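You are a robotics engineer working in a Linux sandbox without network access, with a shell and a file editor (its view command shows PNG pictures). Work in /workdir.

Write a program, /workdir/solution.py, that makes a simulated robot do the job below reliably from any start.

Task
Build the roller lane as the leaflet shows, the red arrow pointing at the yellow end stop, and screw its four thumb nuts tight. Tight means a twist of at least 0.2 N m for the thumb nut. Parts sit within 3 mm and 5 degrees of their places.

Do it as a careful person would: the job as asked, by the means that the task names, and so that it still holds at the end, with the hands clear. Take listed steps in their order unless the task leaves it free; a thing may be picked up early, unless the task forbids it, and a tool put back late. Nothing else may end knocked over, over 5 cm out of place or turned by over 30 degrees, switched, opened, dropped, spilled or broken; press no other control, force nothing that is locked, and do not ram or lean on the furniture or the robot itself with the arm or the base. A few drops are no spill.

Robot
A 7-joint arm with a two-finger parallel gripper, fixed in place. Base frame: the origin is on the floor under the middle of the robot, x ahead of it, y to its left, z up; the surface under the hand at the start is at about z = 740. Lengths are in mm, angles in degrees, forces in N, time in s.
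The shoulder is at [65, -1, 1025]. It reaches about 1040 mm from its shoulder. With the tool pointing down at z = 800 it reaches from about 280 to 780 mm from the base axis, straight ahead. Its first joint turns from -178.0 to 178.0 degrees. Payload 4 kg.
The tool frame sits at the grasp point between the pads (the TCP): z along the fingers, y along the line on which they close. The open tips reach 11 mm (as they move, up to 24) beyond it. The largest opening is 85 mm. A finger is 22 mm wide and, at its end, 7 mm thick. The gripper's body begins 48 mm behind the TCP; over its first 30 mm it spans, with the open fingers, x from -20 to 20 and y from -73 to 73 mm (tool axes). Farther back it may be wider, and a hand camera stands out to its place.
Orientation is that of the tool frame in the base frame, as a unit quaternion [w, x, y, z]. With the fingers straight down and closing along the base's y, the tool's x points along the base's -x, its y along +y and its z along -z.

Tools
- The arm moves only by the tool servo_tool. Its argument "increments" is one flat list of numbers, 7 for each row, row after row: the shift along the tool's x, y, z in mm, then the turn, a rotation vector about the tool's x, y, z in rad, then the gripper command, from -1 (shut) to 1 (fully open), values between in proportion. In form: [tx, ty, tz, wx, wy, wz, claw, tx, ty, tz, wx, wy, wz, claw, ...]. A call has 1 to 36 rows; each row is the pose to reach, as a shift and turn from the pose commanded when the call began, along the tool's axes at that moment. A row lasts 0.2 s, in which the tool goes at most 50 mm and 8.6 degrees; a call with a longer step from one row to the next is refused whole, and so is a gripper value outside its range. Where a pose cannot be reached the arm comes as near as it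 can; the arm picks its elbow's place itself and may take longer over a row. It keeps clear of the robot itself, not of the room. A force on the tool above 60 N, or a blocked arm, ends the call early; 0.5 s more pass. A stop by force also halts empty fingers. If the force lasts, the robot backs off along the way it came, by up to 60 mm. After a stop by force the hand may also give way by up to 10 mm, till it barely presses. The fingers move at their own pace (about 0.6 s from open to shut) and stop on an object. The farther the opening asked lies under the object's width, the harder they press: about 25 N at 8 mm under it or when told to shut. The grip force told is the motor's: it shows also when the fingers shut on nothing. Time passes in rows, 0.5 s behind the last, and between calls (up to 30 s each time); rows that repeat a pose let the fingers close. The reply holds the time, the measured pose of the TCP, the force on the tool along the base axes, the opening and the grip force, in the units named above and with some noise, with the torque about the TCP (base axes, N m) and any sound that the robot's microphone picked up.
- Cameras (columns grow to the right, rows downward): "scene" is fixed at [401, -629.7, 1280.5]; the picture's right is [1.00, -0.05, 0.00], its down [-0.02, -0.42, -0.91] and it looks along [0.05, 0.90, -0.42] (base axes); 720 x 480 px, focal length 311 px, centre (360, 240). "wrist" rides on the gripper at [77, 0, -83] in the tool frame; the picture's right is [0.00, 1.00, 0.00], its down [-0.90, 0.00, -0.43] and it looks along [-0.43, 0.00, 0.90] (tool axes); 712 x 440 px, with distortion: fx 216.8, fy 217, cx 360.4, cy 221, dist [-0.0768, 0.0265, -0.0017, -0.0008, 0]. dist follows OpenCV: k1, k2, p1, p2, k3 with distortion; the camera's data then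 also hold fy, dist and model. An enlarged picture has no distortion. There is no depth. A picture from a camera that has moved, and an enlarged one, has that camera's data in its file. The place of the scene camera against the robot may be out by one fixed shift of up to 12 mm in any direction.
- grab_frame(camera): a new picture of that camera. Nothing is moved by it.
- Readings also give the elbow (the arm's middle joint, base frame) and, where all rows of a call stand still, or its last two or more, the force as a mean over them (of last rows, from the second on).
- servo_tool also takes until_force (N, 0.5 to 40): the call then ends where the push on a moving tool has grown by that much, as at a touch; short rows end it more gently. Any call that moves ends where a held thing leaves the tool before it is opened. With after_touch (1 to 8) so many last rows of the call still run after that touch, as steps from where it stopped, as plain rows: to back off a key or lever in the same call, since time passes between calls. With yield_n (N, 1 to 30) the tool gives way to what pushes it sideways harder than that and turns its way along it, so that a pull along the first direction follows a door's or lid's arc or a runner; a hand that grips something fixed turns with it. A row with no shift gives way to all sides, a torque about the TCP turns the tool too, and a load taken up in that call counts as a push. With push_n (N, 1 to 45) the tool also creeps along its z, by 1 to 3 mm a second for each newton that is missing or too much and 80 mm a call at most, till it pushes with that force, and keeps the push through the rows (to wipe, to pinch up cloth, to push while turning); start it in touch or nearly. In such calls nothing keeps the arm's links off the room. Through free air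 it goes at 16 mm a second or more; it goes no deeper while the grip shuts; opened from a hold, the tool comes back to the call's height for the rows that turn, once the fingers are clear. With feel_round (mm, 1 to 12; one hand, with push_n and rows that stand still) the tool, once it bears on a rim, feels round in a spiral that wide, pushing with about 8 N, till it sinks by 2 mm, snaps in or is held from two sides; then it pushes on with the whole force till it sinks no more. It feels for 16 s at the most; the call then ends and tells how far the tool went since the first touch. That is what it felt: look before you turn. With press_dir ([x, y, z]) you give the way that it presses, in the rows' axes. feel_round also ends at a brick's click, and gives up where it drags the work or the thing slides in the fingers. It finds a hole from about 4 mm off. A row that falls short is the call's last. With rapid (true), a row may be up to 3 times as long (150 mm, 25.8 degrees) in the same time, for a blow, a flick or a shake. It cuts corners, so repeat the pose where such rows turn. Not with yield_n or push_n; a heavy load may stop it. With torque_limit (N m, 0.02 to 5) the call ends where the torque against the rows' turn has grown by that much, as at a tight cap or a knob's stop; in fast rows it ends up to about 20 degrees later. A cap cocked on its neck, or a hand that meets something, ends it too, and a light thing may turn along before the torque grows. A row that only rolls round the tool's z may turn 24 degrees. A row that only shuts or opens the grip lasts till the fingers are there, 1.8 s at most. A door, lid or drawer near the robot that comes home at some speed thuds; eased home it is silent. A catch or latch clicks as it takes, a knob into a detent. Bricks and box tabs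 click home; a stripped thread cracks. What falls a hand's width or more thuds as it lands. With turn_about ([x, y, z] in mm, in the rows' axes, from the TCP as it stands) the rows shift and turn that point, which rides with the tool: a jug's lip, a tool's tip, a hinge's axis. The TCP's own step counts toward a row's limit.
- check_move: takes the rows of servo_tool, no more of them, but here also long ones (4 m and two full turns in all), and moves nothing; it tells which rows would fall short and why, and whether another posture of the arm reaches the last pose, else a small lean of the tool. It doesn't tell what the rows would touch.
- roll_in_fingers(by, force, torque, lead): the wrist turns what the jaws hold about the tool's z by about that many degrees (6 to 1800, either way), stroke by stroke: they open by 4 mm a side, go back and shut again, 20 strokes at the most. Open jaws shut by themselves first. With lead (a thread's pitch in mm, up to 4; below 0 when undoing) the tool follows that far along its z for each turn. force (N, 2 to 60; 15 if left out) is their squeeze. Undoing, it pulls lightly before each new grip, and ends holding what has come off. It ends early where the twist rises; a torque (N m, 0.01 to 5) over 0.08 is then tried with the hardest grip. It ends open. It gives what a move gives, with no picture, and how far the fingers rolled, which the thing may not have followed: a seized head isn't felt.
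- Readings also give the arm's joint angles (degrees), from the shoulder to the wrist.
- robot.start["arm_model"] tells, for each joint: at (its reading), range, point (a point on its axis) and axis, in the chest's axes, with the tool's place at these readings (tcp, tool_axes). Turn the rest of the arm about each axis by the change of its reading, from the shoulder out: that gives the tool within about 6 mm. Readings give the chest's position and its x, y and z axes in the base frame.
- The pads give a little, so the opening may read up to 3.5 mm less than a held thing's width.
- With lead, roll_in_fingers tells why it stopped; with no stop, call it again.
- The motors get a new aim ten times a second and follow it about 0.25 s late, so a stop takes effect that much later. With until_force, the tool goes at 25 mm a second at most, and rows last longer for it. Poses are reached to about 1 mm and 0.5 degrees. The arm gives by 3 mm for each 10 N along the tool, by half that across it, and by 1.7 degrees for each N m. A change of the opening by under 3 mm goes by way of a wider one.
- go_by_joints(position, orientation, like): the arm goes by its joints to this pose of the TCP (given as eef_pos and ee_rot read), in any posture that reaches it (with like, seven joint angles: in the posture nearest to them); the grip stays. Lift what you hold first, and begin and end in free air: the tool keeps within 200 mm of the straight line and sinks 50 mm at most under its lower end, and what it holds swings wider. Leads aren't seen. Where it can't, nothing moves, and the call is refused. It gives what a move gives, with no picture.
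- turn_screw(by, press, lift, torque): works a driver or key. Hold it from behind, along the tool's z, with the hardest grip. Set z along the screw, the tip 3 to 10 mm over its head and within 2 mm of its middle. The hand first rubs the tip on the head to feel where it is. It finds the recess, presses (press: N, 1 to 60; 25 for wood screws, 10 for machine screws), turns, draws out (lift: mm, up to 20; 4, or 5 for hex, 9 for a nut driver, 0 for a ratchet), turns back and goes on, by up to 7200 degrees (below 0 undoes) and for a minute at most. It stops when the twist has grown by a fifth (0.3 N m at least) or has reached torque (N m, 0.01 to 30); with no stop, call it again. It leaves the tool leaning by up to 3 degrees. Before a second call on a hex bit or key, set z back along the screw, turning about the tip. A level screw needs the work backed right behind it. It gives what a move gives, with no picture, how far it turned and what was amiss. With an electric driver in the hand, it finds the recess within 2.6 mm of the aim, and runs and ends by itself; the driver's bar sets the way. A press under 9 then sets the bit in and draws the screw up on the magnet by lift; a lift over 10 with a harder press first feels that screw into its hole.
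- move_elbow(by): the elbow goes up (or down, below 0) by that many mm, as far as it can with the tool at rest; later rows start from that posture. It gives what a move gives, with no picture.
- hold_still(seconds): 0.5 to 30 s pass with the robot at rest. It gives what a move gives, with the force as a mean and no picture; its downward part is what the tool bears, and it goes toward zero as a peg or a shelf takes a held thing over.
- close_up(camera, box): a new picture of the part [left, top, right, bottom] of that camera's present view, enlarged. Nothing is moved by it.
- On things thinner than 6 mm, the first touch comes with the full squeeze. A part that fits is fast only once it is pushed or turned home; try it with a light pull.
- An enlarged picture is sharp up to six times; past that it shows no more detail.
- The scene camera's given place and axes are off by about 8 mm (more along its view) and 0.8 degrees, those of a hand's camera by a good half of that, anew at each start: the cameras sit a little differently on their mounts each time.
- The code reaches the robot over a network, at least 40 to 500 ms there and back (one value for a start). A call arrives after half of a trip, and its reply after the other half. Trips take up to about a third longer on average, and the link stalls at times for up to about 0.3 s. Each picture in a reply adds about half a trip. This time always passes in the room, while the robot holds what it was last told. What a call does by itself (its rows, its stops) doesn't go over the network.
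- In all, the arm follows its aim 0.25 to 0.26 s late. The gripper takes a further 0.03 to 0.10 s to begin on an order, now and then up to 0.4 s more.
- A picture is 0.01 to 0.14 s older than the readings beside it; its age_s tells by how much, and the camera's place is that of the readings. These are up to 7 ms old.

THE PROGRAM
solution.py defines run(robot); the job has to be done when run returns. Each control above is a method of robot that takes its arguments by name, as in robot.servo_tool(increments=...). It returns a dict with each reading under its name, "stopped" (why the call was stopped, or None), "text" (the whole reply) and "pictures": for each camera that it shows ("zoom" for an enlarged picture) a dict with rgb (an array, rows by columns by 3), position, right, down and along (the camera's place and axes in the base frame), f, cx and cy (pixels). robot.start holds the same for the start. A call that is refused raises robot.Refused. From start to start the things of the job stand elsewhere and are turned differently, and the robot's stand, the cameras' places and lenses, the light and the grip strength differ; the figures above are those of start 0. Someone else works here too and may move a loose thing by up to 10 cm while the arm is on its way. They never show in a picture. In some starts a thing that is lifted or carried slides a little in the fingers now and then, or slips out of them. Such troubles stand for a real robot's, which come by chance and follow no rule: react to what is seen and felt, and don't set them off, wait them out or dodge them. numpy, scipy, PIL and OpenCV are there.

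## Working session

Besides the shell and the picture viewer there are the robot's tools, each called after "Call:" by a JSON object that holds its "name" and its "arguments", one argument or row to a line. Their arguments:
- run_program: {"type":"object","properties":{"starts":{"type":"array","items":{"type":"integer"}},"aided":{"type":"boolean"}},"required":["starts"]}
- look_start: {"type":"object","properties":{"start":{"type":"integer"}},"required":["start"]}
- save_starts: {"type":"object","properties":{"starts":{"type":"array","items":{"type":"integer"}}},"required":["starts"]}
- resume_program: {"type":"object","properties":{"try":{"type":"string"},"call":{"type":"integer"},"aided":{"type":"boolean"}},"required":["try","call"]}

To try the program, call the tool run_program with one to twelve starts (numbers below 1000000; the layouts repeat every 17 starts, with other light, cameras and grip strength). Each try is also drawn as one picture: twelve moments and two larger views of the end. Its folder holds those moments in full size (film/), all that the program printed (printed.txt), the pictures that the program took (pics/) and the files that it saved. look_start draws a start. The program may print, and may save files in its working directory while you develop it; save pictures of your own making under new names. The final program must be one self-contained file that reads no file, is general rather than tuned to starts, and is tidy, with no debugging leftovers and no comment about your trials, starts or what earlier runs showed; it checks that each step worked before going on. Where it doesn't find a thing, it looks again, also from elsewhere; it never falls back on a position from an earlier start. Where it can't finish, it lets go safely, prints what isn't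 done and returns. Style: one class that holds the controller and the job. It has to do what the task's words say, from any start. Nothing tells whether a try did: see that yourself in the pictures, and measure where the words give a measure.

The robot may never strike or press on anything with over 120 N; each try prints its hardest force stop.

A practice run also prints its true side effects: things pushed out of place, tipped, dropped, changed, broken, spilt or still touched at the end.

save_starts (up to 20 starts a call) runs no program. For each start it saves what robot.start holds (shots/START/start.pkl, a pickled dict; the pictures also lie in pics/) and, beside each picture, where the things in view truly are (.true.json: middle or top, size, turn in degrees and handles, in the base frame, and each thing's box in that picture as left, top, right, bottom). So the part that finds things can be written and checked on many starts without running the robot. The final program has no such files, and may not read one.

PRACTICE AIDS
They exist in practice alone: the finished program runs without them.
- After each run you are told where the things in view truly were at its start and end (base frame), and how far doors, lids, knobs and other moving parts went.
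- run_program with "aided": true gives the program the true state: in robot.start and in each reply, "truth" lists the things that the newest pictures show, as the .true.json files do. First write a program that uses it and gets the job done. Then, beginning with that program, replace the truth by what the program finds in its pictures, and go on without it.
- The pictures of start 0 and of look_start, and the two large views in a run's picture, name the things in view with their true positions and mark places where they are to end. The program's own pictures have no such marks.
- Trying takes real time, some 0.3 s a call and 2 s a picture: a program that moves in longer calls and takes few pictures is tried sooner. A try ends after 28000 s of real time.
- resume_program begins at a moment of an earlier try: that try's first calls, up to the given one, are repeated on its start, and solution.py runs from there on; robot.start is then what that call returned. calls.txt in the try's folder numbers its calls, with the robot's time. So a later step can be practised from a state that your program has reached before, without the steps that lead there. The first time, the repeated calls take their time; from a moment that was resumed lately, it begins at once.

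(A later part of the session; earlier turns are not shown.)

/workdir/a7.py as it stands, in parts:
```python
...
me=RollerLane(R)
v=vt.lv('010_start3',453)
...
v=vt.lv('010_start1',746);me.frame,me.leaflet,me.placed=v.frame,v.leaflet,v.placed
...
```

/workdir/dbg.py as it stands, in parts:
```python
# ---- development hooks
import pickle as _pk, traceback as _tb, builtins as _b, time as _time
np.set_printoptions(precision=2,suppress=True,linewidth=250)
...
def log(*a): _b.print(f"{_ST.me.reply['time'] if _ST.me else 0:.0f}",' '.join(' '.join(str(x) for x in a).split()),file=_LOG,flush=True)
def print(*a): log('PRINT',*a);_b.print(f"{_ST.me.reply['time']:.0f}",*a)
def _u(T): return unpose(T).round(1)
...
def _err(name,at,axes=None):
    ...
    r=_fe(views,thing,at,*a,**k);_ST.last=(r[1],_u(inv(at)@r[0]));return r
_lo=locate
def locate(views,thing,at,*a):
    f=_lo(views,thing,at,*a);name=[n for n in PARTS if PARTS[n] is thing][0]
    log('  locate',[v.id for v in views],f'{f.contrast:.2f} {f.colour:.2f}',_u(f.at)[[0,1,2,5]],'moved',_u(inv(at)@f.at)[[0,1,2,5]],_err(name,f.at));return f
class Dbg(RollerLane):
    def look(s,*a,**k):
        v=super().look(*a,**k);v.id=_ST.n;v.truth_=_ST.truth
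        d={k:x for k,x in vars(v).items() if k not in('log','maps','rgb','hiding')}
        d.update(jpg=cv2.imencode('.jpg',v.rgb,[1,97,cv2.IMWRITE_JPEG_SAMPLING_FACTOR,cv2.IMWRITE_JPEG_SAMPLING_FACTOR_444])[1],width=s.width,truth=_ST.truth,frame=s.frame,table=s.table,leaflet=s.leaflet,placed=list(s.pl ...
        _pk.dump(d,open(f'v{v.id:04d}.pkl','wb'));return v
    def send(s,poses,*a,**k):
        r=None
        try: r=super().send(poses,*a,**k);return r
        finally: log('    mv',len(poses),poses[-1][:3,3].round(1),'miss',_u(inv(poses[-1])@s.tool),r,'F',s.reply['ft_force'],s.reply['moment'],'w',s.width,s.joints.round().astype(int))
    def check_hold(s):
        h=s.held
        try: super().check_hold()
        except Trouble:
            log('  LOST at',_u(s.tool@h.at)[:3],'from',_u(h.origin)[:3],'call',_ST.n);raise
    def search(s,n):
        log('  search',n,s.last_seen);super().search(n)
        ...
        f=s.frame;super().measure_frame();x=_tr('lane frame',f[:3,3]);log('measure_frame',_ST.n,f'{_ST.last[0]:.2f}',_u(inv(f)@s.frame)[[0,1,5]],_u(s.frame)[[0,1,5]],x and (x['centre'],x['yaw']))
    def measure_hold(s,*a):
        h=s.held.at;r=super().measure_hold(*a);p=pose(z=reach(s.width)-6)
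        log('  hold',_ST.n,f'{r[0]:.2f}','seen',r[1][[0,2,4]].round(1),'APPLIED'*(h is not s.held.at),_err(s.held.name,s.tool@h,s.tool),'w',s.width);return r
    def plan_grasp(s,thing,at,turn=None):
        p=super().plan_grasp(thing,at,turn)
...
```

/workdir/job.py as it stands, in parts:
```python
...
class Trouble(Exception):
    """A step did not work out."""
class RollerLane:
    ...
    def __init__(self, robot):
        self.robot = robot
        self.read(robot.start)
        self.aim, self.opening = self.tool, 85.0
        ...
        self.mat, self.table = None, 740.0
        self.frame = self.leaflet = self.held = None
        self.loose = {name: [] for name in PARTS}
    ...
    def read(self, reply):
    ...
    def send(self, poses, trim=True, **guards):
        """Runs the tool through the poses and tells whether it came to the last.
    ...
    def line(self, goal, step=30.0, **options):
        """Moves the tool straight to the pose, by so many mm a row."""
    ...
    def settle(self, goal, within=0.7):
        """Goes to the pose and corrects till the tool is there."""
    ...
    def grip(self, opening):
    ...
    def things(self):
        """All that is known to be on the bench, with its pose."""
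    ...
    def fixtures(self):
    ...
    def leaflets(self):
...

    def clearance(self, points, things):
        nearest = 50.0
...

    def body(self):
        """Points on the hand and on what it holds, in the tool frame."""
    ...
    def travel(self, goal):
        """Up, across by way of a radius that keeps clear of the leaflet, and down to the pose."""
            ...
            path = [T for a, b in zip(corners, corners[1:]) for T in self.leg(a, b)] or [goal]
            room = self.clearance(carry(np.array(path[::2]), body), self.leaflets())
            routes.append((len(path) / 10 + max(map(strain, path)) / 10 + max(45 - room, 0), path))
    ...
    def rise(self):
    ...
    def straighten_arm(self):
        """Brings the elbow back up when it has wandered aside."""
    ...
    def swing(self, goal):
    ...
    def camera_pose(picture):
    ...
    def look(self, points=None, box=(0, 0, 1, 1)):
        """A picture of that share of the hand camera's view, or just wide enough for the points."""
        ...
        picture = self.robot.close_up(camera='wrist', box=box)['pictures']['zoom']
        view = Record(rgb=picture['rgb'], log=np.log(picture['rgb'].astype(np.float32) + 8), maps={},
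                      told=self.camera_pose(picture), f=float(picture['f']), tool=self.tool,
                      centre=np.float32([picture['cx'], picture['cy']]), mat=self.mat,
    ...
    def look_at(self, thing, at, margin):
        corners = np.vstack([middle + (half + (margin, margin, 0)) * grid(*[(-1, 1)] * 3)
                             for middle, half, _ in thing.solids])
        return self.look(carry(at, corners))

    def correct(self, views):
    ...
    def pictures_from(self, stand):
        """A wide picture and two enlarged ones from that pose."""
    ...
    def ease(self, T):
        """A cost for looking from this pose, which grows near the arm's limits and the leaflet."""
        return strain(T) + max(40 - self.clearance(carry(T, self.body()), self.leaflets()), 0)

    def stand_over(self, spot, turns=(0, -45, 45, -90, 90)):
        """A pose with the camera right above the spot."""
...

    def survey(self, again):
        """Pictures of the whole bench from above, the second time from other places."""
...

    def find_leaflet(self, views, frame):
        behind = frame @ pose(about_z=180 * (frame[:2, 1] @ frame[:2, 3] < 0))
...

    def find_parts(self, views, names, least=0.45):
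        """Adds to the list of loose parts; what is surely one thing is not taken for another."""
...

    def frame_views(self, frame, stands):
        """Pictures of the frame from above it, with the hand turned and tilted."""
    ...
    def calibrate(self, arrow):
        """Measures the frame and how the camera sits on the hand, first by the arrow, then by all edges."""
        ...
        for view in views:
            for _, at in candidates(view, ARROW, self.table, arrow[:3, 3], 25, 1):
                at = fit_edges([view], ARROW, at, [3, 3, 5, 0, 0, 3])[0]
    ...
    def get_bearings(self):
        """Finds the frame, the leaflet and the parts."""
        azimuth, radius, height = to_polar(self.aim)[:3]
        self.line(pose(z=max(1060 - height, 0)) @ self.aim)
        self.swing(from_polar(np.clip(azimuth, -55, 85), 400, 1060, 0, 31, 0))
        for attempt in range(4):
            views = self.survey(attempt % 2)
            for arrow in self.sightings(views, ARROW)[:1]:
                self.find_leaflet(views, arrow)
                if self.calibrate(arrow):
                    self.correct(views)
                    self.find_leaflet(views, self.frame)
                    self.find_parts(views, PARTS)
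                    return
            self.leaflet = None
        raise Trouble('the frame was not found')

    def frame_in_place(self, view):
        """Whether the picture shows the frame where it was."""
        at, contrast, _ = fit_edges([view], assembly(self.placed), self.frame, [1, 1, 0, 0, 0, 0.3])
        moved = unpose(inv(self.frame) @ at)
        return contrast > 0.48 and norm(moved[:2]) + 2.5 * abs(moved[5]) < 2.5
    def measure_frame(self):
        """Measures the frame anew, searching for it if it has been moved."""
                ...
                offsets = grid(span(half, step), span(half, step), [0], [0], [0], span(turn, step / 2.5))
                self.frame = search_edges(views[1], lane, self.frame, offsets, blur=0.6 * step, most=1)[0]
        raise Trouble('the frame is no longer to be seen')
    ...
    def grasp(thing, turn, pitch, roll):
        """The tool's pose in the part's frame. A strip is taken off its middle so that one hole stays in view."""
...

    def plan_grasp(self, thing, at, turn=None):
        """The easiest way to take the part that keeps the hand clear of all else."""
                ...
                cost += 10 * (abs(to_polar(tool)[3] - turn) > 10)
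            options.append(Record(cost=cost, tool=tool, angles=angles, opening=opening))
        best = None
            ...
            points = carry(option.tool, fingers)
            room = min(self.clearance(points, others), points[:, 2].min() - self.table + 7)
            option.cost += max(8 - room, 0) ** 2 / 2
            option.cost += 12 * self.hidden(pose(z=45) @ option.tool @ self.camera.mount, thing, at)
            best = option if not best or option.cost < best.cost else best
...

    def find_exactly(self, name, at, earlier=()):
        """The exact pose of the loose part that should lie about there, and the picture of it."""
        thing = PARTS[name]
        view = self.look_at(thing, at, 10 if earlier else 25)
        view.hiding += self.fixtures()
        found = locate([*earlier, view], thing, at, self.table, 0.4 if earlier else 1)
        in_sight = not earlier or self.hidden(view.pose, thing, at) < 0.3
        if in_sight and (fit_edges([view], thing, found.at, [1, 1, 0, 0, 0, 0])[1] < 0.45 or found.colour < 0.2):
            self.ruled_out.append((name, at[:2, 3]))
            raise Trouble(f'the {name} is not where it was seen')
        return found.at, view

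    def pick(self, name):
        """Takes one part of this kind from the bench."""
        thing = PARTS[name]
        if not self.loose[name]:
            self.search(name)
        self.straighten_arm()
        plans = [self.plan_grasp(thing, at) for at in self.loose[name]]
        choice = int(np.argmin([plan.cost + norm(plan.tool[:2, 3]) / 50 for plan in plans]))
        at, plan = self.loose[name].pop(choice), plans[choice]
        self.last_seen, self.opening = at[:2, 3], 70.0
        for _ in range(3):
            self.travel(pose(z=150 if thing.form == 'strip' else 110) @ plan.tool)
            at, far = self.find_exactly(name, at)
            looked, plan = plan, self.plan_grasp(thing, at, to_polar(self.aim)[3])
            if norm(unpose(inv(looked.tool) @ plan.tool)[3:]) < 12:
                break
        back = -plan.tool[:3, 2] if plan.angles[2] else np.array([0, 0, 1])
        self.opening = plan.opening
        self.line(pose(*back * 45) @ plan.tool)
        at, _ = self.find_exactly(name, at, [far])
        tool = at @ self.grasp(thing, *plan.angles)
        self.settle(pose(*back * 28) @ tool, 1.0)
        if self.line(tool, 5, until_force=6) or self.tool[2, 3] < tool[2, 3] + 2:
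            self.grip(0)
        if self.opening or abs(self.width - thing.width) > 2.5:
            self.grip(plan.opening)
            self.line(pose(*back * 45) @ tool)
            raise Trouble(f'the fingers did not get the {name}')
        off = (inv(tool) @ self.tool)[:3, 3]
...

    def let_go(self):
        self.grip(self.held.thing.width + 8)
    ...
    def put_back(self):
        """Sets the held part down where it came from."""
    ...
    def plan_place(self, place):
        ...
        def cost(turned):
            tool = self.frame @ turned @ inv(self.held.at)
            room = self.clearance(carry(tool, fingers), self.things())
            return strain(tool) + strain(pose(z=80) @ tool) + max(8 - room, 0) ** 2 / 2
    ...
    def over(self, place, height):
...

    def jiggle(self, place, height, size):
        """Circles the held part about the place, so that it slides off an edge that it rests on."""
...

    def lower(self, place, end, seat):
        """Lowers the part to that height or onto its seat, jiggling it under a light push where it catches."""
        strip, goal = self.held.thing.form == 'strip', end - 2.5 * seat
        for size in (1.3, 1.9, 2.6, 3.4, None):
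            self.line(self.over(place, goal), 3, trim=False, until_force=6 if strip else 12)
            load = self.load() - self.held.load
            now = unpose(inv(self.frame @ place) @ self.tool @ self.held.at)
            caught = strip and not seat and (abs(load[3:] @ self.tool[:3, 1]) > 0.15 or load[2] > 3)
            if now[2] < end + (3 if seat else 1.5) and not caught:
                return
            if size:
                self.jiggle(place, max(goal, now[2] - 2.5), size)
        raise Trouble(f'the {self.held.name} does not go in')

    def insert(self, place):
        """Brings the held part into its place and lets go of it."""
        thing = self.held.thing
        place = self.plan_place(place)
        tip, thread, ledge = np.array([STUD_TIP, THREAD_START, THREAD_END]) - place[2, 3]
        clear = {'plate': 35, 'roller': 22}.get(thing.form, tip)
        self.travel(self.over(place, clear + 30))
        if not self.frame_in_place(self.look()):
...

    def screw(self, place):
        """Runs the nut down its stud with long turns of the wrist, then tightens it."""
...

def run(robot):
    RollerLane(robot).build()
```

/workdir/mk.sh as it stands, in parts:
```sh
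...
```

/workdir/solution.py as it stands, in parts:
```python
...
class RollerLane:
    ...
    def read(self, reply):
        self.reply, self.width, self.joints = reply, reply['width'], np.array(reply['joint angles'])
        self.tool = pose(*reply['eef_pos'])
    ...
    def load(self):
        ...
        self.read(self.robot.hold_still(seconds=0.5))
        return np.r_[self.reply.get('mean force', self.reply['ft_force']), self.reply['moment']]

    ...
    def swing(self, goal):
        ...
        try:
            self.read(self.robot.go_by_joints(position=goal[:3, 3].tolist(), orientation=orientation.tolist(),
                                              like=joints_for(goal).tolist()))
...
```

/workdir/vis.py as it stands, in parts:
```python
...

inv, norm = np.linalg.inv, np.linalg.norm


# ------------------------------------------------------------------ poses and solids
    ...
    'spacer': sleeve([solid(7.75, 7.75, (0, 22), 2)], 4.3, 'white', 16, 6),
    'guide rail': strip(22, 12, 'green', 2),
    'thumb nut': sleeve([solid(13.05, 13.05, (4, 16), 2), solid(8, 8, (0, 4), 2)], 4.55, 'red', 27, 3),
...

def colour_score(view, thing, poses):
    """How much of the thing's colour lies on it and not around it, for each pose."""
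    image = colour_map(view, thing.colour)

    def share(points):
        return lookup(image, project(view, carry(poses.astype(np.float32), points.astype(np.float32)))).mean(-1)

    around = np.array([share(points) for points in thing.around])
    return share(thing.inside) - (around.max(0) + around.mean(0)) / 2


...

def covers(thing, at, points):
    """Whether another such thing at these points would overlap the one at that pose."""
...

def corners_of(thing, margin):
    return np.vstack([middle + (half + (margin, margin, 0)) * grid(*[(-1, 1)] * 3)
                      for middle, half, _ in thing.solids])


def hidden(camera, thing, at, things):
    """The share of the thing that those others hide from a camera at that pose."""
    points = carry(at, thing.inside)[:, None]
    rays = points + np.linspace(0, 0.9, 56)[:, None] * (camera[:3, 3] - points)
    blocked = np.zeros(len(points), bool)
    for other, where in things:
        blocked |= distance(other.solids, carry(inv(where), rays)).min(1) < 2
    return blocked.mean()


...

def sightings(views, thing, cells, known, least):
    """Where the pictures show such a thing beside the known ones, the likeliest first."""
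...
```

```bash
cd /workdir && python - <<'E'
s=open('vis.py').read()
def rep(a,b,cnt=1):
    global s
    assert s.count(a)>=1,a
    s=s.replace(a,b)
rep('''def colour_score(view, thing, poses):
    """How much of the thing's colour lies on it and not around it, for each pose."""
    image = colour_map(view, thing.colour)

    def share(points):
        return lookup(image, project(view, carry(poses.astype(np.float32), points.astype(np.float32)))).mean(-1)

    around = np.array([share(points) for points in thing.around])
    return share(thing.inside) - (around.max(0) + around.mean(0)) / 2
''','''def colour_share(view, colour, poses, points):
    pixels = project(view, carry(poses.astype(np.float32), points.astype(np.float32)))
    return lookup(colour_map(view, colour), pixels).mean(-1)


def colour_score(view, thing, poses):
    """How much of the thing's colour lies on it and not around it, for each pose."""
    around = np.array([colour_share(view, thing.colour, poses, points) for points in thing.around])
    return colour_share(view, thing.colour, poses, thing.inside) - (around.max(0) + around.mean(0)) / 2
''')
a=s.index('def sightings(')
s=s[:a]+'''def sightings(views, thing, cells, known, wanted):
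    """Where the pictures show such a thing beside the known ones, the likeliest first."""
    guesses = []
    for view in views:
        guesses += [(colour, at, view) for colour, at in candidates(view, thing, cells, known)
                    if colour > 0.3 and in_sight(view, thing, at)]
        view.maps.clear()
    tried, found = [], []
    for colour, at, view in sorted(guesses, key=lambda guess: -guess[0]):
        if sum(seen.score > 0.95 for seen in found) >= wanted:
            break
        if sum(weight * covers(thing, other, at[None, :3, 3])[0] for other, weight in tried) < 3:
            seen = locate(witnesses(view, views, thing, at), thing, at, cells[0, 2], 40, 6, 4, 1.6)
            seen.score += 0.3 * colour
            tried.append((at, 1 + 2 * (seen.score > 0.9)))
            rivals = [other for other in found if covers(thing, other.at, seen.at[None, :3, 3])[0]]
            if all(seen.score > other.score for other in rivals):
                found = [other for other in found if not any(other is rival for rival in rivals)] + [seen]
    return sorted(found, key=lambda seen: -seen.score)
'''
rep('''def corners_of(thing, margin):
    return np.vstack([middle + (half + (margin, margin, 0)) * grid(*[(-1, 1)] * 3)
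                      for middle, half, _ in thing.solids])
''','''def corners_of(thing, margin):
    """The corners of the boxes round the thing's solids, or round its drawing, widened by the margin."""
    solids = thing.solids or [solid(thing.radius, thing.radius, (0, thing.drawing[0, 2]))]
    return np.vstack([middle + (half + (margin, margin, 0)) * grid(*[(-1, 1)] * 3) for middle, half, _ in solids])
''')
rep('''def covers(thing''','''def gap_to(things, points, limit=50.0):
    """How far each point is from the nearest of the things, up to the limit."""
    return np.min([np.full(points.shape[:-1], limit)]
                  + [distance(thing.solids, carry(inv(at), points), limit) for thing, at in things], 0)


def covers(thing''')
rep('''    points = carry(at, thing.inside)[:, None]
    rays = points + np.linspace(0, 0.9, 56)[:, None] * (camera[:3, 3] - points)
    blocked = np.zeros(len(points), bool)
    for other, where in things:
        blocked |= distance(other.solids, carry(inv(where), rays)).min(1) < 2
    return blocked.mean()
''','''    points = carry(at, thing.inside)[:, None]
    rays = points + np.linspace(0, 0.9, 56)[:, None] * (camera[:3, 3] - points)
    return (gap_to(things, rays, 3.0).min(1) < 2).mean()
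''')
rep("inv, norm = np.linalg.inv, np.linalg.norm\n","inv, norm = np.linalg.inv, np.linalg.norm\ncv2.setNumThreads(1)\n")
open('vis.py','w').write(s)

s=open('job.py').read()
def cut(a,b,new):
    global s
    i=s.index(a);j=s.index(b,i);s=s[:i]+new+s[j:]
rep('''        self.robot = robot
''','''        self.robot, self.troubles = robot, (Trouble, robot.Refused)
''')
rep("self.frame = self.leaflet = self.held = None","self.bench = self.frame = self.leaflet = self.held = None")
cut("    def clearance(self","    def body(self",'')
s=s.replace("self.clearance(carry(np.array(path[::2]), body), self.leaflets())","gap_to(self.leaflets(), carry(np.array(path[::2]), body)).min()")
s=s.replace("self.clearance(carry(T, self.body()), self.leaflets())","gap_to(self.leaflets(), carry(T, self.body())).min()")
s=s.replace("self.clearance(points, others)","gap_to(others, points, 10.0).min()")
s=s.replace("self.clearance(carry(tool, fingers), self.things())","gap_to(self.things(), carry(tool, fingers), 10.0).min()")
rep("log=np.log(picture['rgb'].astype(np.float32) + 8), maps={},\n                      told=self.camera_pose(picture), f=float(picture['f']), tool=self.tool,","maps={}, told=self.camera_pose(picture), f=float(picture['f']),\n                      tool=self.tool,")
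rep('''        corners = np.vstack([middle + (half + (margin, margin, 0)) * grid(*[(-1, 1)] * 3)
                             for middle, half, _ in thing.solids])
        return self.look(carry(at, corners))
''','''        return self.look(carry(at, corners_of(thing, margin)))
''')
cut("    def survey(self","    def find_leaflet(",'''    def cells(self, pitch=20, margin=30):
        """Spots all over the bench."""
        spots = grid(span(1200, pitch), span(1200, pitch), [self.table])
        return spots[off_bench(self.bench, spots) < margin]

    def survey(self, first):
        """Pictures of the whole bench: from round the robot as far as it reaches, then along its near edge."""
        views, left = [], list(range(first - 175, 150, 35))
        ahead = [first]
        while ahead:
            azimuth = min(ahead, key=lambda a: abs(a - to_polar(self.aim)[0]))
            left.remove(azimuth)
            views += self.pictures_from(from_polar(azimuth, 400, 1035, 0, 31, 0))
            self.mat = mat_colour(views)
            for view in views:
                view.mat, view.maps = self.mat, {}
            self.bench = find_bench(views[::3], self.table)
            ahead = [a for a in left if off_bench(self.bench, from_polar(a, 620, 0, 0, 0, 0)[:3, 3]) < 100]
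        *outward, away = max(self.bench, key=lambda side: off_bench(side[None], SHOULDER))
        edge = pose(*SHOULDER, about_z=heading(outward)) @ pose(-away - outward @ SHOULDER[:2])
        for side in (1, -1) if (inv(edge) @ self.aim)[1, 3] > 0 else (-1, 1):
            views += self.pictures_from(self.stand_over((edge @ pose(-40, 160 * side))[:2, 3], [-90 * side]))
        return views

    def look_around(self, spot, turns=(0, -45, 45, -90, 90), doubt=0.0):
        """Looks down on the spot and brings the list of loose parts up to date."""
        stand = self.stand_over(spot, turns)
        if self.ease(stand) > 30:
            return
        self.straighten_arm()
        views = self.pictures_from(stand)
        for view in views:
            view.hiding += self.fixtures()
        for name, thing in PARTS.items():
            self.loose[name] = [at for at in self.loose[name] if not in_sight(views[0], thing, at)
                                or colour_share(views[0], thing.colour, at, thing.inside) > 0.2]
        self.find_parts(views, doubt)

    def search(self, name):
        """Looks all over the bench for such a part, and then twice more from other sides."""
        for pitch, turns, doubt in ((240, (0, -45, 45, -90, 90), 0), (200, (-90, -130), 0.08), (200, (90, 130), 0.15)):
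            spots = self.cells(pitch, 60)[:, :2]
            for spot in sorted(spots, key=lambda spot: norm(spot - self.last_seen)):
                if self.loose[name]:
                    return
                self.look_around(spot, turns, doubt)
            self.ruled_out = []
        if not self.loose[name]:
            raise Trouble(f'no loose {name} was found')

''')
cut("    def find_parts(self","    def frame_views(",'''    def find_parts(self, views, doubt=0.0):
        """Adds the missing parts to the list of loose ones, the grey ones last as they are the least sure."""
        for name in sorted(PARTS, key=lambda n: (PARTS[n].colour in ('steel', 'dark', 'white'), -PARTS[n].radius)):
            thing, loose = PARTS[name], self.loose[name]
            wanted = len(dict(STEPS)[name]) - sum(name == other for other, _ in self.placed)
            if len(loose) >= wanted:
                continue
            for seen in sightings(views, thing, self.cells(), self.things(), wanted - len(loose)):
                sure = seen.score + doubt > (0.72 if thing.colour == 'steel' else 0.88)
                wrong = any(other == name and norm(spot - seen.at[:2, 3]) < 12 + thing.radius / 4
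                            for other, spot in self.ruled_out)
                if len(loose) < wanted and sure and not wrong and not overlaps(thing, seen.at, self.things()):
                    loose.append(seen.at)

''')
rep("candidates(view, ARROW, self.table, arrow[:3, 3], 25, 1)","candidates(view, ARROW, carry(arrow, grid(span(20, 20), span(20, 20), [0])), most=1)")
cut("        self.swing(from_polar(np.clip(azimuth","    def frame_in_place",'''        self.swing(from_polar(np.clip(azimuth, -55, 85), 400, 1060, 0, 31, 0))
        for first in (15, 32, -5, 45):
            views = self.survey(first)
            for arrow in sightings(views, ARROW, self.cells(), [], 1)[:1]:
                self.find_leaflet(views, arrow.at)
                if self.calibrate(arrow.at):
                    self.correct(views)
                    self.find_leaflet(views, self.frame)
                    for view in views:
                        view.hiding += self.fixtures()
                    self.find_parts(views)
                    self.last_seen = self.frame[:2, 3]
                    return
            self.leaflet = None
        raise Trouble('the frame was not found')

''')
rep("azimuth, radius, height = to_polar(self.aim)[:3]\n        self.line(pose(z=max(1060","azimuth, _, height = to_polar(self.aim)[:3]\n        self.line(pose(z=max(1060")
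rep("search_edges(views[1], lane,","search_edges(views[1:2], lane,")
rep("12 * self.hidden(pose(z=45) @ option.tool @ self.camera.mount, thing, at)","12 * hidden(pose(z=45) @ option.tool @ self.camera.mount, thing, at, self.fixtures())")
cut("    def find_exactly(","    def let_go(",'''    def find_exactly(self, name, at, earlier=()):
        """The exact pose of the loose part that should lie about there, and the picture of it."""
        thing = PARTS[name]
        view = self.look_at(thing, at, 10 if earlier else 25)
        view.hiding += self.fixtures()
        found = locate([*earlier, view], thing, at, self.table, *((8, 4, 2) if earlier else (40, 9, 7)))
        contrast = fit_edges([view], thing, found.at, [1, 1, 0, 0, 0, 0])[1]
        judged = not earlier or hidden(view.pose, thing, at, self.fixtures()) < 0.3
        if judged and (contrast < 0.48 or found.colour < 0.2 or overlaps(thing, found.at, self.fixtures())):
            self.ruled_out.append((name, at[:2, 3]))
            raise Trouble(f'the {name} is not where it was seen')
        return found.at, view

    def pick(self, name):
        """Takes one part of this kind from the bench, looking at it twice on the way."""
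        thing = PARTS[name]
        self.straighten_arm()
        plans = [self.plan_grasp(thing, at) for at in self.loose[name]]
        choice = int(np.argmin([plan.cost + norm(plan.tool[:2, 3]) / 50 for plan in plans]))
        at, plan = self.loose[name].pop(choice), plans[choice]
        self.last_seen, self.opening = at[:2, 3], 70.0
        for _ in range(3):
            self.travel(pose(z=150 if thing.form == 'strip' else 110) @ plan.tool)
            at, far = self.find_exactly(name, at)
            looked, plan = plan, self.plan_grasp(thing, at, to_polar(self.aim)[3])
            if norm(unpose(inv(looked.tool) @ plan.tool)[3:]) < 12:
                break
        self.opening = plan.opening
        self.line(pose(*plan.back * 45) @ plan.tool)
        at, _ = self.find_exactly(name, at, [far])
        self.take(name, at, plan, at)

    def take(self, name, at, plan, origin):
        """Closes the fingers on the part at that pose and lifts it."""
        thing = PARTS[name]
        tool = at @ self.grasp(thing, *plan.angles)
        self.settle(pose(*plan.back * 28) @ tool, 1.0)
        if self.line(tool, 5, until_force=6) or self.tool[2, 3] < tool[2, 3] + 2:
            self.grip(0)
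        if self.opening or abs(self.width - thing.width) > 2.5:
            self.grip(plan.opening)
            self.line(pose(*plan.back * 45) @ tool)
            raise Trouble(f'the fingers did not get the {name}')
        off = (inv(tool) @ self.tool)[:3, 3]
        self.held = Record(name=name, thing=thing, origin=origin, pitch=plan.angles[1],
                           at=pose(-off[0], 0, -off[2]) @ inv(self.grasp(thing, *plan.angles[:2], 0)))
        self.line(pose(*plan.back * 45) @ self.aim, 12)

    def check_hold(self):
        if self.held and abs(self.width - self.held.thing.width) > 3.5:
            name, self.last_seen = self.held.name, (self.tool @ self.held.at)[:2, 3]
            self.held, self.ruled_out = None, []
            raise Trouble(f'the {name} slipped out of the fingers')

    def measure_hold(self):
        """Looks how the upright part lies between the fingers and allows for it if it has slid."""
        held, long = self.held, bool(self.held.thing.radius)
        at, pads = self.tool @ held.at, self.tool @ pose(z=reach(self.width) - 6, about_y=-held.pitch)
        view = self.look_at(held.thing, at, 12)
        view.hiding = view.hiding[:1]
        offsets = grid(span(7, 1), [0], span(7, 1), [0], span(4 * long, 1), [0])
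        fits = []
        for guess in [at] + search_edges([view], held.thing, at, offsets, pads, 0.7):
            found, contrast, _ = fit_edges([view], held.thing, guess, [1, 0.3, 2, 0, long, 0.1 * long], pads)
            slide = unpose(inv(pads) @ found @ inv(at) @ pads) * (1, 0, 1, 0, 1, 0)
            fits.append((contrast - norm(slide * (0.025, 0, 0.012, 0, 0.02, 0)), slide))
        score, slide = max(fits, key=lambda fit: fit[0])
        if score > 0.4:
            slide *= abs(slide) > (2, 0, 2.5, 0, 2.5, 0)
            held.at = inv(self.tool) @ pads @ pose(*slide) @ inv(pads) @ at

''')
rep("options.append(Record(cost=cost, tool=tool, angles=angles, opening=opening))","back = -tool[:3, 2] if angles[2] else np.array([0, 0, 1])\n            options.append(Record(cost=cost, tool=tool, angles=angles, opening=opening, back=back))")
cut("    def lower(self","    def insert(",'''    def lower(self, place, end, seat):
        """Lowers the part to that height or onto its seat, jiggling it under a light push where it catches.

        A part that could only catch far above its seat may end a little high, having slid in the fingers.
        """
        strip, goal = self.held.thing.form == 'strip', end - 2.5 * seat
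        allowed = 3 if seat else 1.5
        for size in (1.3, 1.9, 2.6, 3.4, None):
            self.line(self.over(place, goal), 3, trim=False, until_force=6 if strip else 12)
            load = self.load() - self.held.load
            now = unpose(inv(self.frame @ place) @ self.tool @ self.held.at)
            caught = strip and not seat and (abs(load[3:] @ self.tool[:3, 1]) > 0.15 or load[2] > 3)
            if now[2] < end + allowed and not caught:
                return
            if size:
                self.jiggle(place, max(goal, now[2] - 2.5), size)
            if seat and place[2, 3] < THREAD_END - 20:
                allowed = 6.5
        raise Trouble(f'the {self.held.name} does not go in')

''')
cut("    def screw(self","def run(robot)",'''    def inspect(self, name, place):
        """Backs away from the part just let go and tells where it is seen, or None."""
        thing, at = PARTS[name], self.frame @ place
        self.line(pose(z=25) @ self.aim, 10)
        self.opening = 70.0
        self.line(pose(z=40) @ self.aim, 15)
        self.line(pose(z=50) @ self.aim)
        long, views = bool(thing.radius), []
        for turn in (0, 50, -100):
            self.travel(from_polar(*to_polar(self.aim) + (0, 0, 0, turn * (-1 if to_polar(self.aim)[3] > 0 else 1), 0, 0)))
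            views.append(self.look_at(thing, at, 15))
            views[-1].hiding += self.fixtures()
            offsets = grid(span(6 * long, 1.5), [0], np.arange(0, 16, 1.5), [0], span(5 * long, 1.25), [0])
            guesses = [at] + (search_edges(views, thing, at, offsets, most=2) if turn else [])
            found, contrast, _ = max((fit_edges(views, thing, guess, [2, 2, 2, 0, long, long]) for guess in guesses),
                                     key=lambda fit: fit[1])
            if contrast > 0.55 and self.sits(name, place, found):
                break
        return found if contrast > 0.45 else None

    def sits(self, name, place, at):
        """Whether a part at that pose is home. Only the plates have room to be off along themselves."""
        off = unpose(inv(self.frame @ place) @ at)
        return off[2] < 5 and abs(off[4]) < 3.5 and (PARTS[name].form != 'plate' or abs(off[0]) < 2.2)

    def wind(self, yaw, step, **guards):
        """Rolls the tool to that yaw and tells how far it got."""
        before = to_polar(self.aim)[3]
        count = int(abs(yaw - before) / step) + 1
        self.send([self.aim @ pose(about_z=(before - yaw) * k / count) for k in range(1, count + 1)], **guards)
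        return before - to_polar(self.tool)[3]

    def screw(self, place):
        """Runs the nut down its stud with long turns of the wrist, then tightens it."""
        nut = PARTS['thumb nut']
        centre = to_polar(self.frame @ place @ pose(z=4.5 + reach(nut.width)))[:3]
        needed, turned = 0.7 * 360 * (THREAD_START - place[2, 3]) / THREAD_PITCH, 0.0

        def stroke_to(start, end, step, torque):
            self.wind(start, 22)
            self.settle(from_polar(*centre, start, 0, 0))
            self.grip(nut.width - 5)
            angle = self.wind(end, step, torque_limit=torque)
            self.grip(nut.width + 10)
            return angle

        self.grip(nut.width + 12)
        self.travel(pose(z=45) @ from_polar(*centre, to_polar(self.aim)[3], 0, 0))
        self.line(from_polar(*centre, to_polar(self.aim)[3], 0, 0), 8, until_force=8)
        for _ in range(20):
            angle = stroke_to(110, -110, 12, 0.12)
            turned += angle
            if angle < 200 and turned > needed:
                break
            if angle < 200:
                turned += stroke_to(-110, 110, 12, 0.4)
        self.wind(60, 22)
        self.settle(from_polar(*centre, 60, 0, 0))
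        for _ in range(4):
            self.read(self.robot.roll_in_fingers(by=360, force=15, torque=NUT_TORQUE, lead=THREAD_PITCH))
            self.aim, self.opening = self.tool, nut.width + 10
            if 'torque asked' in (self.reply['stopped'] or '') and turned > needed:
                self.line(pose(z=45) @ self.aim, 10)
                return
        raise Trouble('a thumb nut does not get tight')

    def recover(self):
        """Frees the hand after a step that failed and looks at the spot of the trouble."""
        for _ in range(3):
            try:
                self.rise()
                if self.held:
                    self.put_back()
                self.look_around(self.last_seen)
                return
            except self.troubles as trouble:
                print(trouble)

    def fit(self, name, place):
        """Puts one part in its place, with more tries where a step fails."""
        for _ in range(12):
            self.search(name)
            try:
                self.pick(name)
                origin = self.held.origin
                for retakes in (2, 1, 0):
                    self.insert(place)
                    at = self.inspect(name, place)
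                    if at is None:
                        raise Trouble(f'the {name} is not seen in its place')
                    if self.sits(name, place, at) or not retakes:
                        return
                    plan = self.plan_grasp(PARTS[name], at, to_polar(self.aim)[3])
                    self.opening = plan.opening
                    self.travel(pose(*plan.back * 45) @ plan.tool)
                    self.take(name, at, plan, origin)
            except self.troubles as trouble:
                print(trouble)
                self.recover()
        raise Trouble(f'the {name} could not be fitted')

    def build(self):
        left = [name for name, places in STEPS for _ in places]
        try:
            self.get_bearings()
            for name, places in STEPS:
                if name in ('keeper strip', 'spacer', 'thumb nut'):
                    self.measure_frame()
                for place in places:
                    self.fit(name, place)
                    self.placed.append((name, place))
                    if name == 'thumb nut':
                        self.screw(place)
                    left.pop(0)
            print('The lane is built and its four nuts are tight.')
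        except self.troubles as trouble:
            print(f'Stopped: {trouble}. Not done: {", ".join(left)}.')
        self.withdraw()

    def withdraw(self):
        """Takes the empty hand up and away from the work."""
        try:
            if self.held:
                self.put_back()
            self.grip(max(self.opening, self.width + 8))
            self.rise()
            self.travel(from_polar(to_polar(self.aim)[0], 400, 1000, 0, 0, 0))
        except self.troubles as trouble:
            print(trouble)


''')
open('job.py','w').write(s)
s=open('vis.py').read()
rep('''def covers(thing''','''def overlaps(thing, at, things):
    """Whether much of the thing at that pose would lie inside one of those others."""
    return (gap_to(things, carry(at, thing.inside * (0.6, 0.5, 1))) < 3).mean() > 0.4


def covers(thing''')
open('vis.py','w').write(s)
E
./mk.sh
```

```text
(no output)
```

```bash
cd /workdir && python - <<'E'
s=open('job.py').read()
def rep(a,b,cnt=1):
    global s
    assert s.count(a)>=1,a
    s=s.replace(a,b)
def cut(a,b,new):
    global s
    i=s.index(a);j=s.index(b,i);s=s[:i]+new+s[j:]
cut("    def inspect(self","    def withdraw(",'''    def inspect(self, name, place):
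        """Backs away from the part just let go and tells where it is, looking from other sides when in doubt."""
        thing, at = PARTS[name], self.frame @ place
        self.line(pose(z=25) @ self.aim, 10)
        self.opening = 70.0
        self.line(pose(z=40) @ self.aim, 15)
        self.line(pose(z=50) @ self.aim)
        long, yaw, views = bool(thing.radius), to_polar(self.aim)[3], []
        offsets = grid(span(6 * long, 1.5), [0], np.arange(0, 16, 1.5), [0], span(5 * long, 1.25), [0])
        for turn in (0, 50, 100):
            if turn:
                self.roll(yaw - np.copysign(turn, yaw))
            views.append(self.look_at(thing, at, 15))
            views[-1].hiding += self.fixtures()
            guesses = [at] + (search_edges(views, thing, at, offsets, most=2) if turn else [])
            fits = [fit_edges(views, thing, guess, [2, 2, 2, 0, long, long]) for guess in guesses]
            found, contrast, _ = max(fits, key=lambda fit: fit[1])
            if contrast > 0.55 and self.sits(name, place, found):
                break
        if contrast < 0.45:
            raise Trouble(f'the {name} is not seen in its place')
        return found

    def sits(self, name, place, at):
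        """Whether a part at that pose is home. Only the plates have room to be off along themselves."""
        off = unpose(inv(self.frame @ place) @ at)
        return off[2] < 5 and abs(off[4]) < 3.5 and (PARTS[name].form != 'plate' or abs(off[0]) < 2.2)

    def set_in(self, place):
        """Puts the held part into its place, and takes it out again to do better where it isn't home."""
        name, origin = self.held.name, self.held.origin
        for retakes in (2, 1, 0):
            self.insert(place)
            at = self.inspect(name, place)
            if self.sits(name, place, at):
                return
            if retakes:
                plan = self.plan_grasp(PARTS[name], at, to_polar(self.aim)[3])
                self.opening = plan.opening
                self.travel(pose(*plan.back * 45) @ plan.tool)
                self.take(name, at, plan, origin)
        print(f'the {name} may not be quite home')

    def roll(self, yaw, step=22.0, sink=0.0, **guards):
        """Turns the tool about itself to that yaw and tells how far it went clockwise."""
        before = to_polar(self.aim)[3]
        shares = np.linspace(0, 1, int(abs(yaw - before) / step) + 2)[1:]
        self.send(self.aim @ pose(z=sink * shares, about_z=(before - yaw) * shares), **guards)
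        return before - to_polar(self.tool)[3]

    def screw_on(self, place):
        """Sets the held nut on its stud, runs it down with long turns of the wrist and tells whether it got tight."""
        nut = PARTS['thumb nut']
        centre = to_polar(self.frame @ place @ pose(z=4.5 + reach(nut.width)))[:3]
        needed, turned = 0.7 * 360 * (THREAD_START - place[2, 3]) / THREAD_PITCH, 0.0

        def wind(way, torque):
            self.roll(110 * way)
            self.settle(from_polar(*centre, 110 * way, 0, 0))
            self.grip(nut.width - 5)
            if self.width < nut.width - 4:
                self.grip(nut.width + 10)
                raise Trouble('the thumb nut is not on its stud')
            angle = self.roll(-110 * way, 8, way * THREAD_PITCH * 220 / 360, torque_limit=torque)
            self.grip(nut.width + 10)
            return angle

        self.insert(place)
        self.grip(nut.width + 12)
        self.line(from_polar(*centre, to_polar(self.aim)[3], 0, 0), 10)
        for _ in range(20):
            stroke_angle = wind(1, 0.12)
            turned += stroke_angle
            if stroke_angle < 200:
                if turned > needed:
                    break
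                turned += wind(-1, 0.4)
        self.roll(60)
        self.settle(from_polar(*centre, 60, 0, 0))
        for _ in range(4):
            self.read(self.robot.roll_in_fingers(by=360, force=15, torque=NUT_TORQUE, lead=THREAD_PITCH))
            self.aim, self.opening = self.tool, nut.width + 10
            tight = 'torque asked' in (self.reply['stopped'] or '')
            if tight:
                break
        self.line(pose(z=45) @ self.aim, 10)
        return tight and turned > needed

    def recover(self):
        """Frees the hand after a step that failed and looks at the spot of the trouble."""
        for _ in range(3):
            try:
                self.rise()
                if self.held:
                    self.put_back()
                self.look_around(self.last_seen)
                return
            except self.troubles as trouble:
                print(trouble)

    def fit(self, name, place):
        """Puts one part in its place, with more tries where a step fails, and tells whether it is there."""
        for _ in range(12):
            self.search(name)
            try:
                self.pick(name)
                if name == 'thumb nut':
                    return self.screw_on(place)
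                self.set_in(place)
                return True
            except self.troubles as trouble:
                print(trouble)
                self.recover()
        return False

    def build(self):
        try:
            self.get_bearings()
            for name, places in STEPS:
                if name in ('keeper strip', 'spacer', 'thumb nut'):
                    self.measure_frame()
                for place in places:
                    if not self.fit(name, place):
                        raise Trouble(f'the {name} could not be fitted')
                    self.placed.append((name, place))
            print('The lane is built and its four nuts are tight.')
        except self.troubles as trouble:
            left = [name for name, places in STEPS for _ in places][len(self.placed):]
            print(f'Stopped: {trouble}. Not done: {", ".join(left)}.')
        self.withdraw()

''')
rep('''        """Looks all over the bench for such a part, and then twice more from other sides."""''','''        """Makes sure that such a part is known, looking all over the bench up to three times from other sides."""''')
rep('''        view = Record(rgb=picture['rgb'], maps={}, told=self.camera_pose(picture), f=float(picture['f']),
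                      tool=self.tool,
                      centre=np.float32([picture['cx'], picture['cy']]), mat=self.mat,
''','''        view = Record(rgb=picture['rgb'], maps={}, told=self.camera_pose(picture), f=float(picture['f']),
                      tool=self.tool, centre=np.float32([picture['cx'], picture['cy']]), mat=self.mat,
''')
open('job.py','w').write(s)

s=open('dbg.py').read()
cut("_lo=locate","class Dbg(",'''_lo=locate
def locate(views,thing,at,*a):
    f=_lo(views,thing,at,*a)
    if len(a)==4:
        name=[n for n in PARTS if PARTS[n] is thing][0]
        log('  locate',[v.id for v in views],f'{f.contrast:.2f} {f.colour:.2f}',_u(f.at)[[0,1,2,5]],'moved',_u(inv(at)@f.at)[[0,1,2,5]],_err(name,f.at))
    return f
_KNOWN={}
def _watch(me):
    t=_ST.truth
    if not t:return
    for x in (t['things'] if isinstance(t,dict) else t):
        L=_KNOWN.setdefault(x['name'],[]);c=np.array(x['centre'])
        if me.held and norm(c-me.tool[:3,3])<90 and x['name']==me.held.name:continue
        if not any(norm(c-y)<4 for y in L):
            L.append(c)
            if me.frame is not None and me.last_seen is not None:
                q=carry(inv(me.frame),c[None])[0]
                if abs(q[0])>190 or abs(q[1])>90 or x['name']=='lane frame':log('  NEWPOS',x['name'],c,x.get('yaw'),'tilt',x.get('tilt'))
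''')
rep("v.id=_ST.n;v.truth_=_ST.truth","v.id=_ST.n;v.truth_=_ST.truth;_watch(s)")
cut("    def search(s","    def jiggle",'''    def look_around(s,spot,*a):
        log('  look_around',np.round(spot),a);super().look_around(spot,*a)
''')
cut("    def find_parts(s","    def frame_in_place",'''    def find_parts(s,v,*a):
        t=_time.process_time();super().find_parts(v,*a);log('parts',v[0].id,f'{_time.process_time()-t:.0f}s',_rs.getrusage(0).ru_maxrss//1024,{n[:3]:[a[:2,3].round().astype(int).tolist() for a in s.loose[n]] for n in PARTS if s.loose[n]})
''')
cut("    def measure_hold(s","    def plan_grasp",'''    def measure_hold(s,*a):
        h=s.held.at;super().measure_hold(*a);d=_u(inv(h)@s.held.at)
        log('  hold',_ST.n,f'{_ST.last[0]:.2f}',('APPLIED',d) if abs(d).max()>.1 else '',_err(s.held.name,s.tool@h),'w',s.width)
''')
cut("    def screw(s","def run(robot)",'''    def roll(s,*a,**k):
        r=super().roll(*a,**k)
        if k:_ST.turns.append(round(r))
        return r
    def screw_on(s,p):
        _ST.turns=[];r=super().screw_on(p);log('  screwed',r,_ST.turns);return r
    def inspect(s,n,p):
        n0=_ST.n
        try: r=super().inspect(n,p)
        finally: log('  seen',_ST.n,_ST.n-n0,f'{_ST.last[0]:.2f}',_err(n,s.frame@p))
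        if not s.sits(n,p,r) or PARTS[n].form=='plate':log('   off',_u(inv(s.frame@p)@r))
        return r
    def withdraw(s):
        nut=PARTS['thumb nut']
        if len(s.placed)==20 and _ST.truth and CHECK_NUTS:
          for n,p in s.placed[-4:]:
            c=to_polar(s.frame@p@pose(z=4.5+reach(nut.width)))[:3];s.opening=40.
            s.travel(pose(z=40)@from_polar(*c,20,0,0));s.settle(from_polar(*c,20,0,0));s.grip(0);m0=s.load();out=[]
            for k in range(12):
                s.roll(20-1.0*(k+1),8,trim=False);m=s.load()-m0;out.append((round(20-to_polar(s.tool)[3],1),round(m[5],2)))
                if abs(m[5])>.22:break
            s.grip(40);s.line(pose(z=45)@s.aim,10);log('NUTCHECK',out)
        super().withdraw();log('END',_ST.n,_rs.getrusage(0).ru_maxrss//1024,f'cpu {_time.process_time():.0f}')
CHECK_NUTS=True
''')
rep("import pickle as _pk,","import resource as _rs, pickle as _pk,")
open('dbg.py','w').write(s)
E
./mk.sh; cat a7.py | head -30
```

```text
from lane import *
import pickle,time
import vt
class R:
    start=pickle.load(open('shots/3/start.pkl','rb'))
me=RollerLane(R)
v=vt.lv('010_start3',453)
me.frame,me.leaflet,me.table,me.mat=v.frame,v.leaflet,v.table,v.mat
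for y in (-200,120,200,-120):
    T=me.stand_over(np.array([310,y]),[90]);print(to_polar(T).round(),joints_for(T).round(),me.ease(T))
for turns in ((0,-45,45,-90,90),(-90,-130)):
  for spot in grid([310,520,730],[-650,-400,-150,100,350,560]):
    T=me.stand_over(spot,turns);print(spot,to_polar(T)[:4].round(),round(me.ease(T)),end=' | ')
  print()
me.placed=v.placed
t=time.time();me.find_parts([vt.lv('010_start3',i) for i in vt.ids('010_start3') if 453<=i<=472],['spacer']);print(me.loose['spacer'],time.time()-t)
t=time.time();p=me.plan_grasp(PARTS['spacer'],pose(273,-45,739.5));print(p.angles,p.cost,time.time()-t)
v=vt.lv('010_start1',746);me.frame,me.leaflet,me.placed=v.frame,v.leaflet,v.placed
t=time.time();p=me.plan_grasp(PARTS['thumb nut'],pose(381,-181,739.5));print(p.angles,p.cost,time.time()-t)
```

```bash
cd /workdir && cat > mock.py <<'E'
"""crude kinematic mock: logic test only"""
import sys,os,pickle,time
import numpy as np,cv2
sys.path.insert(0,'/workdir')
import vis as V
from vis import *
COL={'red':(215,50,45),'orange':(240,110,20),'yellow':(215,175,25),'green':(60,170,90),'blue':(25,55,140),'steel':(175,170,162),'dark':(62,60,58),'white':(235,232,225)}
def faces(thing,at,col):
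    F=[]
    for m,h,ax in thing.solids:
        if ax is None:
            c=m+h*grid(*[(-1,1)]*3)
            F+=[(c[list(i)],col) for i in((0,1,3,2),(4,5,7,6),(0,1,5,4),(2,3,7,6),(0,2,6,4),(1,3,7,5))]
        else:
            r=np.roll(circle(h[ax-1],0,16),ax+1,1);e=np.eye(3)[ax]*h[ax];a,b=m+r-e,m+r+e
            F+=[(a,col),(b,col)]+[(np.array([a[i-1],a[i],b[i],b[i-1]]),col) for i in range(16)]
    for m,r in thing.holes:F.append((circle(r,0.05,16)+m,(15,15,15)))
    if len(thing.drawing):F.append((thing.drawing,COL['red']))
    return [(carry(at,p),c) for p,c in F]
def render(cam,f,ctr,F,W=712,H=443):
    im=np.full((H,W,3),(95,80,55),np.float32);Z=np.full((H,W),1e9,np.float32);Ti=inv(cam)
    for P,col in F:
        c=carry(Ti,P)
        if (c[:,2]<8).all():continue
        n=np.cross(c[1]-c[0],c[2]-c[1]);n/=norm(n)+1e-9;d=n@c[0]
        if (c[:,2]<8).any():
            o=[]
            for a,b in zip(c,np.roll(c,-1,0)):
                if a[2]>=8:o.append(a)
                if (a[2]>=8)!=(b[2]>=8):o.append(a+(b-a)*(8-a[2])/(b[2]-a[2]))
            c=np.array(o)
        u=f*c[:,:2]/c[:,2:]+ctr;lo=np.clip(np.floor(u.min(0)),0,(W,H)).astype(int);hi=np.clip(np.ceil(u.max(0))+1,0,(W,H)).astype(int)
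        if (hi<=lo).any():continue
        m=np.zeros((hi[1]-lo[1],hi[0]-lo[0]),np.uint8);cv2.fillPoly(m,[np.round((u-lo)*16).astype(np.int32)],1,8,4)
        x=(np.arange(lo[0],hi[0],dtype=np.float32)-ctr[0])/f;y=(np.arange(lo[1],hi[1],dtype=np.float32)-ctr[1])/f
        z=d/(n[0]*x[None]+n[1]*y[:,None]+n[2]+1e-9);s=np.s_[lo[1]:hi[1],lo[0]:hi[0]];k=(m>0)&(z<Z[s])&(z>0)
        nw=cam[:3,:3]@n*-np.sign(d);Z[s][k]=z[k];im[s][k]=np.array(col)*(0.62+0.38*nw[2]+0.12*nw[0])
    return np.clip(cv2.GaussianBlur(im,(0,0),.8),0,255).astype(np.uint8)
class Refused(Exception):pass
class Mock:
    Refused=Refused
    def __init__(s,run,events):
        c=Record(**pickle.load(open(f'/workdir/cache/{run}.pkl','rb')));s.frame,s.leaflet=c.frame,c.leaflet;z=s.z=c.table
        st=pickle.load(open(f'/workdir/shots/{run.split("start")[1]}/start.pkl','rb'));s.start=st
        s.T=pose(*st['eef_pos']);s.T[:3,:3]=Rotation.from_quat(np.roll(st['ee_rot'],-1)).as_matrix()
        p=st['pictures']['wrist'];C=pose(*p['position']);C[:3,:3]=Rotation.from_matrix(np.c_[p['right'],p['down'],p['along']]).as_matrix();s.mount=inv(s.T)@C;s.f,s.c=p['f'],np.array([p['cx'],p['cy']])
        s.parts=[]
        for n,L in c.truth.items():
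            for x in L if n in PARTS else ():
                t=PARTS[n];h={'roller':x['centre'][2]-740,'strip':12*(x['centre'][2]>750)}.get(t.form,0)
                s.parts.append(Record(name=n,at=pose(*x['centre'][:2],z+h,about_z=x['yaw']+90*(t.form in('roller','plate')))))
        r=[p for p in s.parts if p.name=='guide rail'][0];k=[p for p in s.parts if p.name=='keeper strip'][0]
        s.parts.append(Record(name='guide rail',at=r.at@pose(y=-50*np.sign((inv(r.at)@k.at)[1,3]))))
        s.B=pose(*s.frame[:2,3],z,about_z=45*(heading(s.leaflet[:2,3])>15))
        for y in(-100,-30,40,110):s.parts.append(Record(name='thumb nut',at=s.B@pose(-140,y)))
        s.w,s.t,s.held,s.turn,s.events,s.picks=85.,0.,None,0,events,0
    def reply(s,stopped=None):
        j=joints_for(s.T)
        return {'time':s.t,'eef_pos':s.T[:3,3].tolist(),'ee_rot':np.roll(Rotation.from_matrix(s.T[:3,:3]).as_quat(),1).tolist(),'width':s.w,'joint angles':(np.zeros(7) if j is None else j).tolist(),'ft_force':[0,0,0],'moment':[0,0,0],'stopped':stopped,'text':''}
    def claw(s,w):
        if s.held and w>s.w+1:
            p=s.held;s.held=None;s.events(s,'release',p)
            if p.name=='thumb nut' and s.turn>=2300:p.at[2,3]=s.z+82
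        if not s.held:
            pad=carry(s.T,np.array([[0,0,reach(w)-4.],[0,0,reach(w)-10.]]))
            for p in s.parts:
                t=PARTS[p.name]
                if w<t.width<=s.w+1 and distance(t.solids,carry(inv(p.at),pad)).min()<2:
                    s.held,s.rel,s.w=p,inv(s.T)@p.at,t.width-.5
                    if p.at[2,3]<s.z+25:s.picks+=1;s.turn=0;s.events(s,'grip',p)
                    return
            s.w=w
    def servo_tool(s,increments,until_force=None,torque_limit=None):
        R=np.reshape(increments,(-1,7));T0=s.T;prev=np.eye(4);s.t+=.6
        if not 1<=len(R)<=36:raise Refused('rows')
        for r in R:
            P=pose(*r[:3],*np.degrees(r[3:6]));d=unpose(inv(prev)@P);prev=P
            if norm(d[:3])>50 or (norm(d[3:])>8.6 and (norm(d[:5])>.01 or abs(d[5])>24)):raise Refused(f'step {d}')
        for r in R:
            P=T0@pose(*r[:3],*np.degrees(r[3:6]));s.t+=.2
            if joints_for(P) is None:return s.reply('short')
            if torque_limit and s.held:
                s.turn+=unpose(inv(s.T)@P)[5]
                if s.turn>=2300:return s.reply('torque')
            s.T=P;s.claw((r[6]+1)*42.5)
            if s.held:
                s.held.at=s.T@s.rel;s.events(s,'carry',s.held)
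        return s.reply()
    def hold_still(s,seconds):s.t+=seconds;return s.reply()
    def go_by_joints(s,position,orientation,like):
        s.T=pose(*position);s.T[:3,:3]=Rotation.from_quat(np.roll(orientation,-1)).as_matrix();return s.reply()
    def roll_in_fingers(s,**k):return s.reply('the twist rose to the torque asked for')
    def close_up(s,camera,box):
        assert 0<=box[0]<box[2]<=712 and 0<=box[1]<box[3]<=440,box
        k=712/(box[2]-box[0]);cam=s.T@s.mount;f=s.f*k;c=(s.c-box[:2])*k
        F=faces(model([solid((-190,490),640,(-30,0))]),s.B,(88,108,132))+faces(FRAME,s.frame,(200,196,188))+faces(LEAFLET,s.leaflet@LEAN,(250,245,235))+faces(hand(s.w),s.T,(25,24,22))
        for p in s.parts:F+=faces(PARTS[p.name],p.at,COL[PARTS[p.name].colour])
        rgb=render(cam@pose(1,-1,1,.3,-.3,.2),f,c,F)
        return {**s.reply(),'pictures':{'zoom':dict(rgb=rgb,position=cam[:3,3],right=cam[:3,0],down=cam[:3,1],along=cam[:3,2],f=f,cx=c[0],cy=c[1])}}
def report(m):
    for n,places in STEPS:
        for pl in places:
            e=min((unpose(inv(m.frame@pl)@p.at)[:3] for p in m.parts if p.name==n),key=norm)
            if norm(e[:2])>2 or abs(e[2])>4:print('OFF',n,e)
def go(run,events):
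    os.makedirs(f'/tmp/mock/{run}',exist_ok=True);os.chdir(f'/tmp/mock/{run}');g={};exec(compile(open('/workdir/solution.py').read(),'/workdir/solution.py','exec'),g)
    m=Mock(run,events);t=time.time();g['run'](m);print('done',round(m.t),round(time.time()-t));report(m);return m
E
cat > m1.py <<'E'
from mock import *
done=set()
def once(k): 
    if k in done:return False
    done.add(k);return True
def ev(s,kind,p):
    if kind=='release' and p.name=='end stop' and once(1):p.at=p.at@pose(3.5,0,2.5)
    if kind=='release' and p.name=='entry plate' and once(2):
        for q in s.parts:
            if q.name=='spacer' and once(3):q.at=pose(*(s.B[:3,:3]@[0,60,0]))@q.at
    if kind=='carry' and p.name=='steel roller' and p.at[2,3]>s.z+50 and once(4):
        s.held=None;s.w=0.;p.at[2,3]=s.z+20
    if kind=='release' and p.name=='brake roller' and once(5):
        D=s.frame@pose(30,20,about_z=6)@inv(s.frame)
        for q in s.parts:
            if abs(carry(inv(s.frame),q.at[None,:3,3])[0][:2]/(190,90)).max()<1 and q is not p:q.at=q.at
go(sys.argv[1],ev)
E
export OMP_NUM_THREADS=1 OPENBLAS_NUM_THREADS=1; (timeout 550 python m1.py 011_start5 2>&1 | tail -20 & timeout 550 python m1.py 011_start9 2>&1 | tail -20; wait)
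```

```text
190 the steel roller slipped out of the fingers
389 the spacer is not where it was seen
1186 The lane is built and its four nuts are tight.
done 1191 45
OFF entry plate [-0.04 -3.34 -2.28]
OFF guide rail [-0.2   0.1  -6.37]
186 the steel roller slipped out of the fingers
1198 The lane is built and its four nuts are tight.
done 1203 47
OFF guide rail [-0.04  0.06 -5.38]
```

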